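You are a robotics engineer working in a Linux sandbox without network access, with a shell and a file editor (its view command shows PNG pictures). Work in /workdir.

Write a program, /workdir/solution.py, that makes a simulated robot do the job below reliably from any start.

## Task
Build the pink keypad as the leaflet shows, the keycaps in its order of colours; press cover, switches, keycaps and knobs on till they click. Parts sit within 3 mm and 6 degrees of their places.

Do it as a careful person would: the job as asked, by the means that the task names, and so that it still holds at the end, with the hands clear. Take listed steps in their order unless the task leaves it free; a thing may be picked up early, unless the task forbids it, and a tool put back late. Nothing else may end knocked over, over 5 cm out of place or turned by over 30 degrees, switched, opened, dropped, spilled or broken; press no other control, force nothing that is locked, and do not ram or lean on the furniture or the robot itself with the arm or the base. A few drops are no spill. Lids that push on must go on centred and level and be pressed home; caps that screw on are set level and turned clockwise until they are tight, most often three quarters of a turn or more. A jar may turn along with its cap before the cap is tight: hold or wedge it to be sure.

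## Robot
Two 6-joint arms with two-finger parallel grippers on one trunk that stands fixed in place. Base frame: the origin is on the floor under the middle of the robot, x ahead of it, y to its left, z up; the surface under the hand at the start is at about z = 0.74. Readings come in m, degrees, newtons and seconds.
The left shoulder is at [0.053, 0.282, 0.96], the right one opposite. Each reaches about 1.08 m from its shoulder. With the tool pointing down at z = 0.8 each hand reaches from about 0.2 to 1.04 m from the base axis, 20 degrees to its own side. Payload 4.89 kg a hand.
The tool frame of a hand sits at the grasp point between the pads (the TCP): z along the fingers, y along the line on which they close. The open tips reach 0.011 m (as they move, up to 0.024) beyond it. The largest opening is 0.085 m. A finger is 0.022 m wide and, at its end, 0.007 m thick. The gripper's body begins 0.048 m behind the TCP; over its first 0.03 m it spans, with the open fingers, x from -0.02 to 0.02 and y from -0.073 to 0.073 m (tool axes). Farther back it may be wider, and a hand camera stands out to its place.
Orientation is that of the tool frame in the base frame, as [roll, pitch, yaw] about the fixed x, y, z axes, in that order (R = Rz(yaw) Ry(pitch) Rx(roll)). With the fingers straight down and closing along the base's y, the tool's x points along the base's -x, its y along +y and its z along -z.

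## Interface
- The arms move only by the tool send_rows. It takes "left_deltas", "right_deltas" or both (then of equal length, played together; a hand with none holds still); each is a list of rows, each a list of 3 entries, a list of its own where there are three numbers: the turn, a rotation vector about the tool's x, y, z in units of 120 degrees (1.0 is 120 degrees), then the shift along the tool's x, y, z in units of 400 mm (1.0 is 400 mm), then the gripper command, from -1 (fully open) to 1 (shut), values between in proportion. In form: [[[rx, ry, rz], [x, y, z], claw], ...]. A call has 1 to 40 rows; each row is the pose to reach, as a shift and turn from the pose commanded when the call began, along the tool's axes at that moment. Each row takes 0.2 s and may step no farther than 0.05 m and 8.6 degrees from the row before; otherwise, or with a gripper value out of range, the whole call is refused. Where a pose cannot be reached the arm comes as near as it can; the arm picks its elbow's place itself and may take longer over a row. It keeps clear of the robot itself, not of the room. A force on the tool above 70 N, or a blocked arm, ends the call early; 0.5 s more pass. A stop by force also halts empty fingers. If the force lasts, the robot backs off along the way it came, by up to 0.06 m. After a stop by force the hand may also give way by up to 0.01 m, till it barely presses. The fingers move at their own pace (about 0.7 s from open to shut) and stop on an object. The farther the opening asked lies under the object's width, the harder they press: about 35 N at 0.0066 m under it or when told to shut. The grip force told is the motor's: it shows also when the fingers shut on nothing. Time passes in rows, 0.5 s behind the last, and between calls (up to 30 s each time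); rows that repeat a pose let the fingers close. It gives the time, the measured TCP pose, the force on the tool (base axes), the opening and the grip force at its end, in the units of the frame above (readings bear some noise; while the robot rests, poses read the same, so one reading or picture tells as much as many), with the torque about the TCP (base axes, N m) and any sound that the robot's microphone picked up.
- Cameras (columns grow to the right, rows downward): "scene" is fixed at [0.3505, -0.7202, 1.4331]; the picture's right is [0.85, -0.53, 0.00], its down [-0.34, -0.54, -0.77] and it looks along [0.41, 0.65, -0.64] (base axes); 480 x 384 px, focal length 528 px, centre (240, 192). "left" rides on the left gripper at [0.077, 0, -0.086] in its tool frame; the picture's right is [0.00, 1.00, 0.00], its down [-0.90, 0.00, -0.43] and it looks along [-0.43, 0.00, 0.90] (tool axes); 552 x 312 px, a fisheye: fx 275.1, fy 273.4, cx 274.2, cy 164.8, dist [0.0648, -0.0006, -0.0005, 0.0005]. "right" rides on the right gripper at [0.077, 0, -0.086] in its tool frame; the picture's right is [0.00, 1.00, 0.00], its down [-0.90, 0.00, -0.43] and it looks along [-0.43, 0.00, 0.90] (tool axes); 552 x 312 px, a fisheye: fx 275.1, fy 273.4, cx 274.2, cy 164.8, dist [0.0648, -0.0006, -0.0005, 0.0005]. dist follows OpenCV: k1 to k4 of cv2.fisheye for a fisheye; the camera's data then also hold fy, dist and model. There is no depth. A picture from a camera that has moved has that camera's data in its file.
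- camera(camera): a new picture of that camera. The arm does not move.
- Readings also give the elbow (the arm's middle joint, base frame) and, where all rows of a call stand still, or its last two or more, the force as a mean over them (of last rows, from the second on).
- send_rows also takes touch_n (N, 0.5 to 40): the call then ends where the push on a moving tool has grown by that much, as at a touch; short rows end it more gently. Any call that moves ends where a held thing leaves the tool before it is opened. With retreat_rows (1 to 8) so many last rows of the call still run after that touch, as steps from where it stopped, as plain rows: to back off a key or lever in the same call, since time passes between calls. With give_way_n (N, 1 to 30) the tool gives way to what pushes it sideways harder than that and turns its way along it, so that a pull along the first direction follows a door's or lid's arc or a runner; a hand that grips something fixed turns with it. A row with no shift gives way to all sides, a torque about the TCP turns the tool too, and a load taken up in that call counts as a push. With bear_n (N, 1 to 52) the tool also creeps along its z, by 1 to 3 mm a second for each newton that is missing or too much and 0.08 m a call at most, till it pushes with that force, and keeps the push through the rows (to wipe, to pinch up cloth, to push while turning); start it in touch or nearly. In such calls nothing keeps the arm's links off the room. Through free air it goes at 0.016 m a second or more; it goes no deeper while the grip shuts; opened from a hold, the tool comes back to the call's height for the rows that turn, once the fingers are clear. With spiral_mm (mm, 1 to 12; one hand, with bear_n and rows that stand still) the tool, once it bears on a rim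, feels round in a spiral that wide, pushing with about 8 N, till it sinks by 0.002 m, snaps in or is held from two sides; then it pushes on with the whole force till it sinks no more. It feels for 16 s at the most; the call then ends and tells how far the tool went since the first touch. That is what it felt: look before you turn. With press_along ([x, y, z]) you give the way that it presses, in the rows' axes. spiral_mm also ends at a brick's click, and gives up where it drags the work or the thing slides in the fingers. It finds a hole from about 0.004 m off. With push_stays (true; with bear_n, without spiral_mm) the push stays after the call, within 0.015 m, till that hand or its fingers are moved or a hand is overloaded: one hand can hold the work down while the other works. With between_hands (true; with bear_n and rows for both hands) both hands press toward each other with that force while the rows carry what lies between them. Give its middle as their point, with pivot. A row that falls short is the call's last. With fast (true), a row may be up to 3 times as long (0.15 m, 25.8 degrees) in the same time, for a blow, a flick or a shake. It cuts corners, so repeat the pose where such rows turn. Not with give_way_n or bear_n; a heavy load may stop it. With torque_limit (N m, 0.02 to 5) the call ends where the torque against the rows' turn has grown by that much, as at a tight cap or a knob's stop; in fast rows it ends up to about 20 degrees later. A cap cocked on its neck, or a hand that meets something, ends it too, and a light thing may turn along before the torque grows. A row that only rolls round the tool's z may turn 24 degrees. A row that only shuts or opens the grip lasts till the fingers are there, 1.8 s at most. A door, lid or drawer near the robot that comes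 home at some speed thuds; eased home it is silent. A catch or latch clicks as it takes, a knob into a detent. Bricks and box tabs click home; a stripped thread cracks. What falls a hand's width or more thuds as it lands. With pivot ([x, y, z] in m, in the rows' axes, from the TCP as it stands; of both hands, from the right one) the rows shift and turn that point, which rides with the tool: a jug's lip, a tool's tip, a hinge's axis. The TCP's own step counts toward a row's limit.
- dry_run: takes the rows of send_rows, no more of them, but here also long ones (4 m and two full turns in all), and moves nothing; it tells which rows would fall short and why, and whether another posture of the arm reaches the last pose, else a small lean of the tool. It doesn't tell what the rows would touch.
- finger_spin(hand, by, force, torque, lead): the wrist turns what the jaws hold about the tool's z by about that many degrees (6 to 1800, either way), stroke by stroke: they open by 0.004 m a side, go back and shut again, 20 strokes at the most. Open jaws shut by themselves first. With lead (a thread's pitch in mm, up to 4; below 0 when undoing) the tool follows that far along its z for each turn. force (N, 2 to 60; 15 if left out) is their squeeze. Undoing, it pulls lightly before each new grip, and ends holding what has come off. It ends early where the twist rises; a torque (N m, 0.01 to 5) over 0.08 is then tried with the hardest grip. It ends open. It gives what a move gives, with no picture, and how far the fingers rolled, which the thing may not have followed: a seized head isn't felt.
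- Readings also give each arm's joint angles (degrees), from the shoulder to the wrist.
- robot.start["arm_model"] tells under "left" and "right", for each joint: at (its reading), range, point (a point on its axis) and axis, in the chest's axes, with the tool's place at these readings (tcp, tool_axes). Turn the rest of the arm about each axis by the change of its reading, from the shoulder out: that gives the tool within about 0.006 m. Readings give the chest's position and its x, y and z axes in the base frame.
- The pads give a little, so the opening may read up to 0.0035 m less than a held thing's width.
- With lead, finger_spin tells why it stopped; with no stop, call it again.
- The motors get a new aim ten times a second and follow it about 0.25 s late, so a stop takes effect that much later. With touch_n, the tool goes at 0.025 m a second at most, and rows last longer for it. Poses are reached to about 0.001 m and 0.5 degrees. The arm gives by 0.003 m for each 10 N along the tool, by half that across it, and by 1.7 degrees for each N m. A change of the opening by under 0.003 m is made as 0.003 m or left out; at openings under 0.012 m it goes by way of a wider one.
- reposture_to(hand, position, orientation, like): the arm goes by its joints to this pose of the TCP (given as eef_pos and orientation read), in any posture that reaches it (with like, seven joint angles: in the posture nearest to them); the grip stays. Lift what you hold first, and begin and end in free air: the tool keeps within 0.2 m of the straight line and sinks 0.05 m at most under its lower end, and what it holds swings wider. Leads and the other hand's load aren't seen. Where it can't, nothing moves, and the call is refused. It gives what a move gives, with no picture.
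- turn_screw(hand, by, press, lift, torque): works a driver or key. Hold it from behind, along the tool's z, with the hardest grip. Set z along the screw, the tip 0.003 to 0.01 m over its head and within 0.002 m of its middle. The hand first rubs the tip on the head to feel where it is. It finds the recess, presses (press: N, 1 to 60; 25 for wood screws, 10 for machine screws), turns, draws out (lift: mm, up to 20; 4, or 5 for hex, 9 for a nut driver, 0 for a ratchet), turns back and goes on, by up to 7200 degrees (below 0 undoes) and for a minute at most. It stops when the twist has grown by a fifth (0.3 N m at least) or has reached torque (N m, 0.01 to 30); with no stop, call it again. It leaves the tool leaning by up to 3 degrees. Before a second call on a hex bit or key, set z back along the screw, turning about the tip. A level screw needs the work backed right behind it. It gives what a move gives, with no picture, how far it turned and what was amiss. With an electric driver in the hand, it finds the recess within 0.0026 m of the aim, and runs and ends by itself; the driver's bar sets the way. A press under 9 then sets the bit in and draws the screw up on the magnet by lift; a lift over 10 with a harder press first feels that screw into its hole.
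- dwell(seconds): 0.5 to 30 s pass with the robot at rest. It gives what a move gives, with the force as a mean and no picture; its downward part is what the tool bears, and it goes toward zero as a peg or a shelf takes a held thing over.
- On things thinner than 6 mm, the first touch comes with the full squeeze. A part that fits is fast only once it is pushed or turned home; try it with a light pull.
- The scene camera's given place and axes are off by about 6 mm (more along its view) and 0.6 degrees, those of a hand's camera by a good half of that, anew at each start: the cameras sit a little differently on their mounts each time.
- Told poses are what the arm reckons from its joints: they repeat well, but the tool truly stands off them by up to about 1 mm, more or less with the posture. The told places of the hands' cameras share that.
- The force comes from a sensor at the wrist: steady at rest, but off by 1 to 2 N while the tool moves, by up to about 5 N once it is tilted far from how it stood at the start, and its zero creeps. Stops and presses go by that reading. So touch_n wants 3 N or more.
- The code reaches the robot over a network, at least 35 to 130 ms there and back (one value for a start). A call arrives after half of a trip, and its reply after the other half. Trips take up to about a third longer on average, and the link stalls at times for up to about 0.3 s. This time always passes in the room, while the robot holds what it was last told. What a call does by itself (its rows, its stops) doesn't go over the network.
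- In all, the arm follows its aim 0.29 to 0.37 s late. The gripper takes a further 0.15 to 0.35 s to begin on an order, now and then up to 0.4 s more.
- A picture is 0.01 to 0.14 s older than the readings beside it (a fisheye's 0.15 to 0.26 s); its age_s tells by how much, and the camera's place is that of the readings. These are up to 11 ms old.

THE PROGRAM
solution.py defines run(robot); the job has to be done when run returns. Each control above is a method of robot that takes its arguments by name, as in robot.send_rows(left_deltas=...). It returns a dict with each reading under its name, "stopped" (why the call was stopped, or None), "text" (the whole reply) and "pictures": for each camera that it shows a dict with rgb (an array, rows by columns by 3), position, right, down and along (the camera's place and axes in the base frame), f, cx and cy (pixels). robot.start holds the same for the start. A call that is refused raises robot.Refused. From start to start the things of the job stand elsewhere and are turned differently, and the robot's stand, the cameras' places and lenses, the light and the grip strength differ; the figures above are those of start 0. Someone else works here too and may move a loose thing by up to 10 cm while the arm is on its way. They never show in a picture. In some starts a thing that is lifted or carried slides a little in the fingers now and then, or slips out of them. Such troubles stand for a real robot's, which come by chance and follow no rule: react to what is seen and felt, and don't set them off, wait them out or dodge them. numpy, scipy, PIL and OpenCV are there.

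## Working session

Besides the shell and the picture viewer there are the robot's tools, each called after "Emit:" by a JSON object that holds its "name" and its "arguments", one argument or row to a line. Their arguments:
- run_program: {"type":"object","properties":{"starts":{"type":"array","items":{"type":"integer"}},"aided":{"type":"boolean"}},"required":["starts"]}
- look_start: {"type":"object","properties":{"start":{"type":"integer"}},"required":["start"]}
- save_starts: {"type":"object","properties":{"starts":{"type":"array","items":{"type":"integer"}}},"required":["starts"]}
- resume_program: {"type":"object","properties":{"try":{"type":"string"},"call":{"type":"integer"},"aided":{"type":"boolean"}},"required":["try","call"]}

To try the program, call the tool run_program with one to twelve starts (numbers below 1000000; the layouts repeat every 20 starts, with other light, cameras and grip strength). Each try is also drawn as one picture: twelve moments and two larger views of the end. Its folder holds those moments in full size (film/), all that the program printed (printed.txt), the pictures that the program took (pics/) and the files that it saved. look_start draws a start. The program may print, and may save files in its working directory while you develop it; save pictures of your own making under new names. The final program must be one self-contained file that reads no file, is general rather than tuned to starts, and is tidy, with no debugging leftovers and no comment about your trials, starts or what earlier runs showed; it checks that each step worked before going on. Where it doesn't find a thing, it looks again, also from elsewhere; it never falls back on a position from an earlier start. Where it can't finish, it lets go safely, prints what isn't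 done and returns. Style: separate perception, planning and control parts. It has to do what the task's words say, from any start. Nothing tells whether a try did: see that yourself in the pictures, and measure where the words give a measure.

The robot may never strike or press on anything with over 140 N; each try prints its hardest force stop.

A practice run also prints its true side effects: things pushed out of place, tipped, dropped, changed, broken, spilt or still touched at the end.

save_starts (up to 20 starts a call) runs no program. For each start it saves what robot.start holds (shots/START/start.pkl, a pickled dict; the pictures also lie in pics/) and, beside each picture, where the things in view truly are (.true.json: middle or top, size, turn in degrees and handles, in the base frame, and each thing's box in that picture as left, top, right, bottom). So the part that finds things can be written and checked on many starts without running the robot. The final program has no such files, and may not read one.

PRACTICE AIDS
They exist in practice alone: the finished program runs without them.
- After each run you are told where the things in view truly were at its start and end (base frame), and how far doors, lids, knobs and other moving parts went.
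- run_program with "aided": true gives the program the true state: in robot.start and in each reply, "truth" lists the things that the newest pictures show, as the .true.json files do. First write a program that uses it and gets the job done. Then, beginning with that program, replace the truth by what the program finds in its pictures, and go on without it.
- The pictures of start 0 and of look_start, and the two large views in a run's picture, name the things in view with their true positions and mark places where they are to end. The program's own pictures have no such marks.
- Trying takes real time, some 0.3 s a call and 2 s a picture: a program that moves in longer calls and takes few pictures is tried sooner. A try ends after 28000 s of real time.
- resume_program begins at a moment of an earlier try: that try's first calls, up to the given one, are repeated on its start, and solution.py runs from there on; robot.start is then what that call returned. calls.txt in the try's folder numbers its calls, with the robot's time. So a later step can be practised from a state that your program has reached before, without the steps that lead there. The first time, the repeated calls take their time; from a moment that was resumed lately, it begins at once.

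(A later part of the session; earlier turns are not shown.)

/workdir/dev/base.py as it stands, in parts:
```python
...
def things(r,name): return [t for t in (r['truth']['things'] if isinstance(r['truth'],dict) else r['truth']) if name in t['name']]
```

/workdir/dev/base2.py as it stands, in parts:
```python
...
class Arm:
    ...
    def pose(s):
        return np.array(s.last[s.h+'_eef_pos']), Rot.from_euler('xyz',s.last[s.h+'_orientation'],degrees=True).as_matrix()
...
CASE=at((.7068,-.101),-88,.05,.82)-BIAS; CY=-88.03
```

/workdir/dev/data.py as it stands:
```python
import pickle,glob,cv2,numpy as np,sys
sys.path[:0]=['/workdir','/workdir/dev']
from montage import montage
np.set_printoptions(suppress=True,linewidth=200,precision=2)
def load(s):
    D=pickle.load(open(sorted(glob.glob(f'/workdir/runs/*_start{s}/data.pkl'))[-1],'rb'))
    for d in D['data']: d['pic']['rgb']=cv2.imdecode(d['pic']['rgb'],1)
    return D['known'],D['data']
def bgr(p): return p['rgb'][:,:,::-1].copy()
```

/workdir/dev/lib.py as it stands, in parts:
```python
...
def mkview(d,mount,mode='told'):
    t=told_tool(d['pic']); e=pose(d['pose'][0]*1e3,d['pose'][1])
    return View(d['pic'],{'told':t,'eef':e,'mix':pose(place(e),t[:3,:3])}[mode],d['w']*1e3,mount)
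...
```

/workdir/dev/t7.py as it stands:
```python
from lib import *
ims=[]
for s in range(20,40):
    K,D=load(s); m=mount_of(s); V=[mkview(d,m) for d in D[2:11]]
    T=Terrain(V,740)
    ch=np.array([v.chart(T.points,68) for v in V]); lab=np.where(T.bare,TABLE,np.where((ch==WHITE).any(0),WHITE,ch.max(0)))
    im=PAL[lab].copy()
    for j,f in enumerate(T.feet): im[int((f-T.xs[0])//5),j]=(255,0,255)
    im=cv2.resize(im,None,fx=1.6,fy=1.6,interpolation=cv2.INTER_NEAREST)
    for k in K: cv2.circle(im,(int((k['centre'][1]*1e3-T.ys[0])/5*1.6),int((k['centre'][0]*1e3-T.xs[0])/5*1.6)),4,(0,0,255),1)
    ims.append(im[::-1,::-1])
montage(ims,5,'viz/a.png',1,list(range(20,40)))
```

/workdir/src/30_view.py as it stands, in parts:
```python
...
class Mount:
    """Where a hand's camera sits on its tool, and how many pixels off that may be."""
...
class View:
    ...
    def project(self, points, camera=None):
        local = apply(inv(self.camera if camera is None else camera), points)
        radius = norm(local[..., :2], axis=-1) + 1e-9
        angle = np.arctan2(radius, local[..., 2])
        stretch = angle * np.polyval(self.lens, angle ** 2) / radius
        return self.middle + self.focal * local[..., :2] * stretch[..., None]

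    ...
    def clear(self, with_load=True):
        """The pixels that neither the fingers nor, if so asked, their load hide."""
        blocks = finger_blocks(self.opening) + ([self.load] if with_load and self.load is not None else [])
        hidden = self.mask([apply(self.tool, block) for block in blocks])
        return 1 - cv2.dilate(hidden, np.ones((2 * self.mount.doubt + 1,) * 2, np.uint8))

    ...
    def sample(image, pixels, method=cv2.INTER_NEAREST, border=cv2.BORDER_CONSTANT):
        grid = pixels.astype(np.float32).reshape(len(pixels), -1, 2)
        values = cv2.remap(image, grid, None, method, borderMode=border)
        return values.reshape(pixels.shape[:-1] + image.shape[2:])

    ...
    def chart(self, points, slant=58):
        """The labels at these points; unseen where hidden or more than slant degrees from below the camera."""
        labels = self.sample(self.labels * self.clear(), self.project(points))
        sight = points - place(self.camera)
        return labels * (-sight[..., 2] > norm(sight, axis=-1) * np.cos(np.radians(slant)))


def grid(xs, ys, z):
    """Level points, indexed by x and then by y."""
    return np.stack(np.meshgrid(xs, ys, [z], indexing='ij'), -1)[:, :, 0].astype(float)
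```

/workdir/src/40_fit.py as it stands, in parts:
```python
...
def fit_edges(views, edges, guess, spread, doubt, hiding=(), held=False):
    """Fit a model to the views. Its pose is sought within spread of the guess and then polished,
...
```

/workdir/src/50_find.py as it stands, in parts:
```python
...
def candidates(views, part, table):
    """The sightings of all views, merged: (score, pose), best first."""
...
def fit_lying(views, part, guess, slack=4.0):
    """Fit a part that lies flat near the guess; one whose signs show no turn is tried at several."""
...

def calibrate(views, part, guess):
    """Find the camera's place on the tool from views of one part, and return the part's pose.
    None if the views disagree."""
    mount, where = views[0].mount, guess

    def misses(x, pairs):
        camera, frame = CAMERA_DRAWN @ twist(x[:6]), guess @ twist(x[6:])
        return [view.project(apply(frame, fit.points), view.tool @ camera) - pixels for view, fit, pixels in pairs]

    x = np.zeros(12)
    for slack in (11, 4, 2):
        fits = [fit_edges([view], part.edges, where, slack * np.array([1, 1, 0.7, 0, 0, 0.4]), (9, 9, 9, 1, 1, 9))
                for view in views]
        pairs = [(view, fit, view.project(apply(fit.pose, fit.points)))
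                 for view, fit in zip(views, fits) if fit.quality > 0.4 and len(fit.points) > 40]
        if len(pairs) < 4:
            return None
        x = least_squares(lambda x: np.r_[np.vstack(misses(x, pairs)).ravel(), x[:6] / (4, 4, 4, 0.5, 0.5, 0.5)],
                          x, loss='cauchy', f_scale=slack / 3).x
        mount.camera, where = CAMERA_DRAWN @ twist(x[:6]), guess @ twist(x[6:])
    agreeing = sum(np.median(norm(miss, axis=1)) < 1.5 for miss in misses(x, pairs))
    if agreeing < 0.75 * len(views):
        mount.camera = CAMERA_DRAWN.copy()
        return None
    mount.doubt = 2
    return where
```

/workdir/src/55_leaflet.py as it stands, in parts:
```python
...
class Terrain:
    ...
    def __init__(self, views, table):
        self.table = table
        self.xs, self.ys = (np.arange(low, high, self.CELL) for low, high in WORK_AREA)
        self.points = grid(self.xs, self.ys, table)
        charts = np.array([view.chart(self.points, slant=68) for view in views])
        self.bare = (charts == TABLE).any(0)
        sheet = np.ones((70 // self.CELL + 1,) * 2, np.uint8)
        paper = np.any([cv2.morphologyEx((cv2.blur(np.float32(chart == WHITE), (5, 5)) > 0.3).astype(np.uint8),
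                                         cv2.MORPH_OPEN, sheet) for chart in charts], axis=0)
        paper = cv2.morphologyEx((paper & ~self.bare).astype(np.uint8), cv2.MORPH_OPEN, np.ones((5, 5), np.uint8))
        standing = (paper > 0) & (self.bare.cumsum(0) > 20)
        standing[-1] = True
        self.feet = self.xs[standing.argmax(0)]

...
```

View /workdir/viz/a.png

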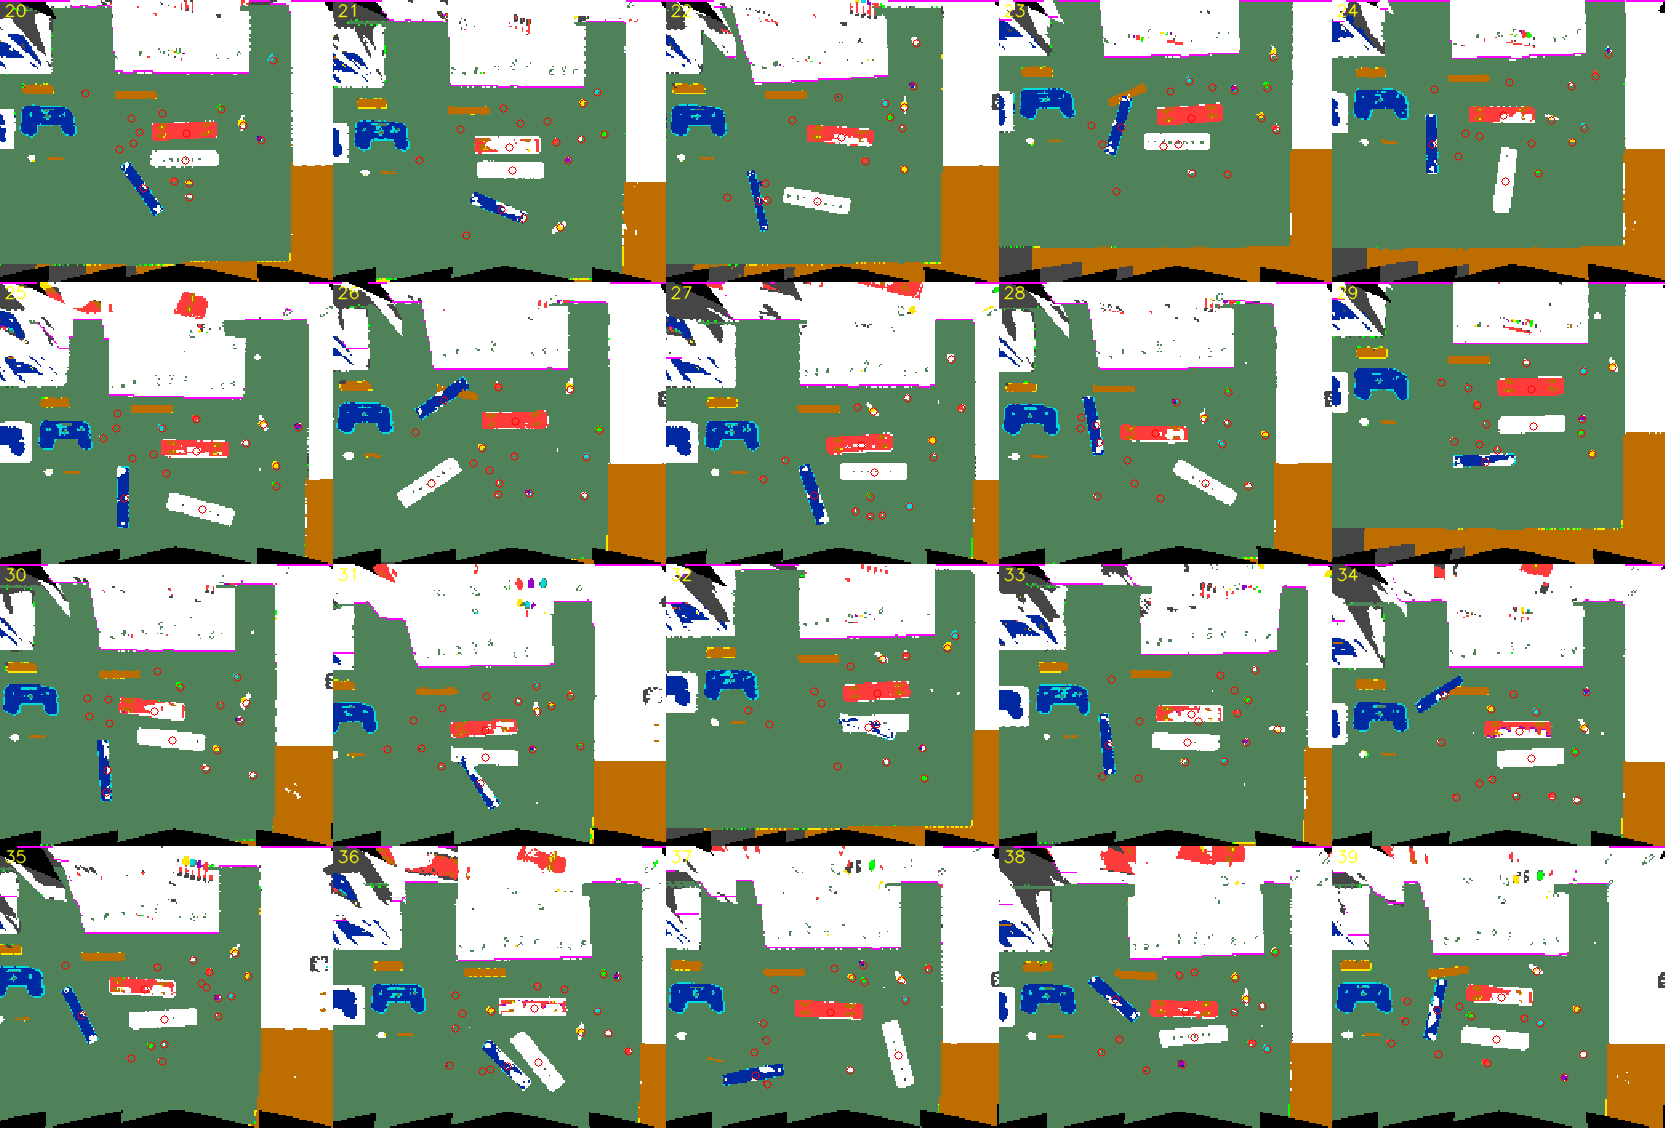

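```bash
cd /workdir && python3 - <<'E'
p='src/55_leaflet.py'; s=open(p).read()
a=s.index("        charts = np.array([view.chart(self.points"); b=s.index("        standing[-1] = True")
s=s[:a]+"""        bare = np.any([view.chart(self.points, slant=68) == TABLE for view in views], axis=0)
        _, regions = cv2.connectedComponents(bare.astype(np.uint8), connectivity=4)
        self.bare = regions == np.bincount(regions[bare]).argmax()
        block = np.ones((150 // self.CELL + 1, 70 // self.CELL + 1), np.uint8)
        standing = (cv2.morphologyEx(np.uint8(~self.bare), cv2.MORPH_OPEN, block) > 0) & (self.bare.cumsum(0) > 20)
"""+s[b:]
open(p,'w').write(s)
E
rm -f viz/a.png; python3 dev/t7.py; python3 -c "
import cv2; i=cv2.imread('viz/a.png'); cv2.imwrite('viz/a.png',cv2.resize(i,None,fx=.75,fy=.75,interpolation=cv2.INTER_AREA))"
```

```text
(no output)
```

View /workdir/viz/a.png

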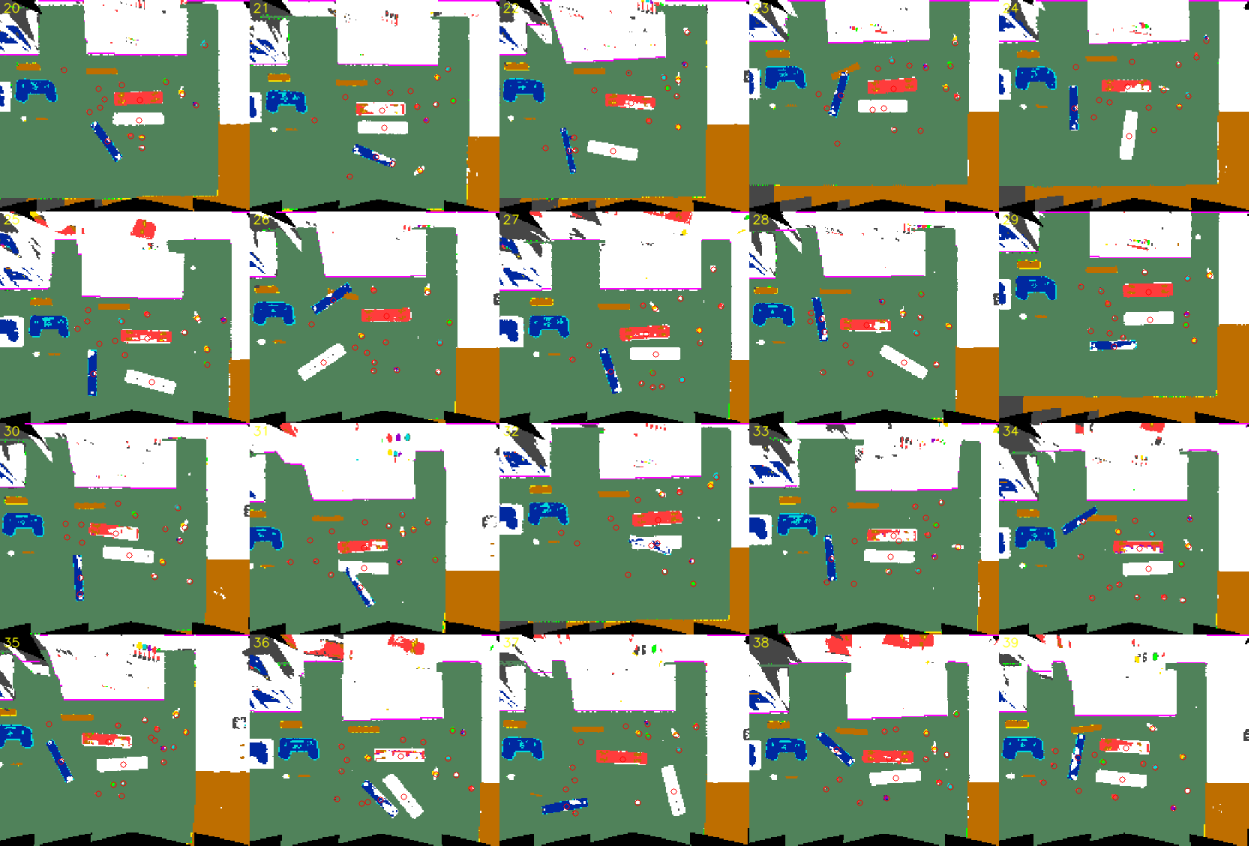

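```bash
cd /workdir && python3 - <<'E'
p='src/50_find.py'; s=open(p).read()
a=s.index("def calibrate(")
s=s[:a]+'''def fit_resting(views, part, guess):
    """Fit a long part that may lie flat or rest on other things."""
    fits = []
    for roll, pitch in ((0, 0), (0, 5), (0, -5), (10, 0), (-10, 0), (22, 0), (-22, 0)):
        rise = np.sin(np.radians([abs(pitch), abs(roll)])) @ part.size[:2]
        fits.append(fit_edges(views, part.edges, guess @ shift(z=rise + 2) @ turn(roll, pitch),
                              (8, 8, 8, 7, 4, 4), (20, 20, 20, 20, 20, 20)))
        if fits[-1].quality > 0.9:
            break
    return max(fits, key=lambda fit: fit.quality)


def mark_contrast(views, frame, mark):
    """How much brighter the mark's points are than their like after a half turn of the frame."""
    means = []
    for points in (apply(frame, mark), apply(frame @ turn(z=180), mark)):
        pixels = [view.project(points) for view in views]
        seen = np.concatenate([view.sample(view.tones, where)[view.sample(view.clear(), where) > 0, 2]
                               for view, where in zip(views, pixels)])
        means.append(seen.mean() if len(seen) else 0.0)
    return means[0] - means[1]


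'''+s[a:]
open(p,'w').write(s)
E
cat > dev/t8.py <<'E'
from lib import *
import time
cal=pickle.load(open('dev/cal2.pkl','rb'))
TABM=grid(np.linspace(-83,-68,6),(-28,-29),9).reshape(-1,3); SOCK=grid(np.linspace(-4,4,5),(15,18),3).reshape(-1,3)
for s in range(20,40):
    K,D=load(s); m=Mount(cal[s,'eef'],2); V=[mkview(d,m,'eef') for d in D[2:11]]
    t=[k for k in K if 'case' in k['name']][0]; true=flat(*np.array(t['centre'][:2])*1e3,740,t['yaw'])@shift(y=2.5)
    t0=time.time(); c=candidates(V,CASE,740)[0][1]; f=fit_lying(V,CASE,c,8); w=f.pose if abs(wrap(yaw_of(f.pose)-t['yaw']))<90 else f.pose@turn(z=180)
    o=f"case q{f.quality:.2f} e{place(inv(true)@w)[:2]} tab {mark_contrast(V,w,TABM):.2f} {time.time()-t0:.1f}s"
    t=[k for k in K if 'board' in k['name']][0]
    t0=time.time(); c=candidates(V,BOARD,740)[0][1]
    fs=[fit_resting(V,BOARD,c@turn(z=a)) for a in (0,180)]; mc=[mark_contrast(V,f.pose,SOCK) for f in fs]; f=fs[np.argmax(mc)]
    print(s,o,f"board q{fs[0].quality:.2f}/{fs[1].quality:.2f} mc {np.array(mc)} z{f.pose[2,3]:.1f} rv{rotation_vector(turn(z=-yaw_of(f.pose))@f.pose)[:2]} dyaw {wrap(yaw_of(f.pose)-t['yaw']):.1f} e{apply(f.pose,[0,0,10])-np.array(t['centre'])*1e3} tilt {t['tilt']} {time.time()-t0:.1f}s",flush=True)
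E
python3 dev/t8.py
```

```text
20 case q0.45 e[-1.04  2.12] tab -0.50 2.0s board q0.53/0.55 mc [-0.69  0.78] z738.2 rv[4.54 0.18] dyaw -1.0 e[ 1.16  1.26 -1.82] tilt 0 3.4s
21 case q0.61 e[-0.99 -0.26] tab -0.68 2.1s board q0.78/0.88 mc [-0.83  0.84] z748.0 rv[-0.15 -4.83] dyaw -0.6 e[-0.88  0.42 -1.05] tilt 5 3.4s
22 case q0.68 e[ 0.77 -0.03] tab -0.81 2.0s board q0.74/0.80 mc [-0.82  0.82] z747.3 rv[22.  -0.2] dyaw 0.1 e[-0.34 -0.49 -0.39] tilt 23 2.5s
23 case q0.60 e[0.1  1.71] tab -0.86 2.0s board q0.48/0.50 mc [-0.75  0.79] z742.3 rv[ 5.25 -1.81] dyaw 0.5 e[-0.33  0.49 -0.73] tilt 2 4.6s
24 case q0.65 e[-1.05 -1.14] tab 0.11 1.7s board q0.79/0.88 mc [-0.69  0.7 ] z740.6 rv[-1.64  0.18] dyaw -0.1 e[ 0.15 -1.31  0.59] tilt 0 3.5s
25 case q0.56 e[-0.33 -0.42] tab -0.76 2.1s board q0.72/0.73 mc [-0.68  0.7 ] z737.6 rv[-1.52  0.07] dyaw 0.5 e[-2.46  0.05 -2.38] tilt 0 3.1s
26 case q0.52 e[ 0.29 -0.77] tab 0.12 1.9s board q0.48/0.54 mc [-0.67  0.68] z742.8 rv[-1.68 -2.49] dyaw -0.2 e[ 3.62  1.   -1.2 ] tilt 3 3.4s
27 case q0.51 e[-0.01 -1.23] tab -0.54 2.4s board q0.65/0.61 mc [ 0.68 -0.67] z739.9 rv[1.54 0.28] dyaw 0.8 e[-3.42 -1.83 -0.11] tilt 0 3.6s
28 case q0.55 e[-0.86  3.07] tab 0.03 2.0s board q0.66/0.69 mc [-0.75  0.75] z738.9 rv[-1.64 -0.48] dyaw 1.0 e[-4.21  0.34 -1.07] tilt 0 3.6s
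29 case q0.72 e[-0.32  0.46] tab -0.82 1.7s board q0.68/0.75 mc [-0.79  0.79] z738.2 rv[1.55 0.23] dyaw 0.2 e[-0.98 -0.25 -1.82] tilt 0 3.9s
30 case q0.58 e[-1.39  1.16] tab -0.68 2.1s board q0.64/0.73 mc [-0.91  0.9 ] z749.2 rv[-1.48 -5.25] dyaw 0.2 e[0.05 1.65 0.19] tilt 5 2.7s
31 case q0.54 e[ 1.52 -1.36] tab -0.61 2.2s board q0.56/0.65 mc [-0.77  0.77] z747.8 rv[-4.65  6.45] dyaw -0.3 e[-2.34 -0.47 -3.28] tilt 7 3.0s
32 case q0.68 e[-1.07  0.62] tab -0.63 2.0s board q0.76/0.66 mc [ 0.65 -0.64] z749.4 rv[ 0.61 -0.29] dyaw -0.2 e[ 0.04  0.73 -1.57] tilt 0 4.5s
33 case q0.52 e[1.54 1.04] tab 0.11 2.1s board q0.53/0.58 mc [-0.56  0.56] z738.3 rv[-2.66 -0.35] dyaw -0.8 e[ 2.67  1.28 -1.74] tilt 0 3.5s
34 case q0.60 e[-1.19  1.41] tab -0.70 2.2s board q0.82/0.72 mc [ 0.81 -0.81] z753.0 rv[2.59 6.63] dyaw -0.1 e[1.17 0.47 0.92] tilt 8 3.9s
35 case q0.55 e[-1.1  -1.33] tab -0.70 2.0s board q0.59/0.60 mc [-0.74  0.75] z739.2 rv[-1.19  0.15] dyaw 0.1 e[-0.34  2.28 -0.78] tilt 0 2.9s
36 case q0.45 e[-0.57  0.57] tab -0.49 2.1s board q0.60/0.59 mc [-0.61  0.63] z740.8 rv[-1.87 -0.13] dyaw 0.5 e[ 0.61 -0.13  0.81] tilt 0 3.0s
37 case q0.43 e[-3.73  4.47] tab -0.55 2.1s board q0.74/0.73 mc [ 0.74 -0.71] z734.3 rv[0.01 1.14] dyaw -0.1 e[ 3.37  2.24 -5.65] tilt 0 2.0s
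38 case q0.44 e[-1.47  0.34] tab -0.59 2.3s board q0.61/0.56 mc [ 0.84 -0.81] z739.7 rv[-1.02 -0.93] dyaw -0.1 e[ 1.37  0.64 -0.31] tilt 0 4.0s
39 case q0.52 e[-0.79  0.25] tab -0.45 2.1s board q0.72/0.81 mc [-0.8   0.81] z738.6 rv[ 1.85 -0.53] dyaw -0.6 e[ 0.54  0.6  -1.43] tilt 0 3.8s
```

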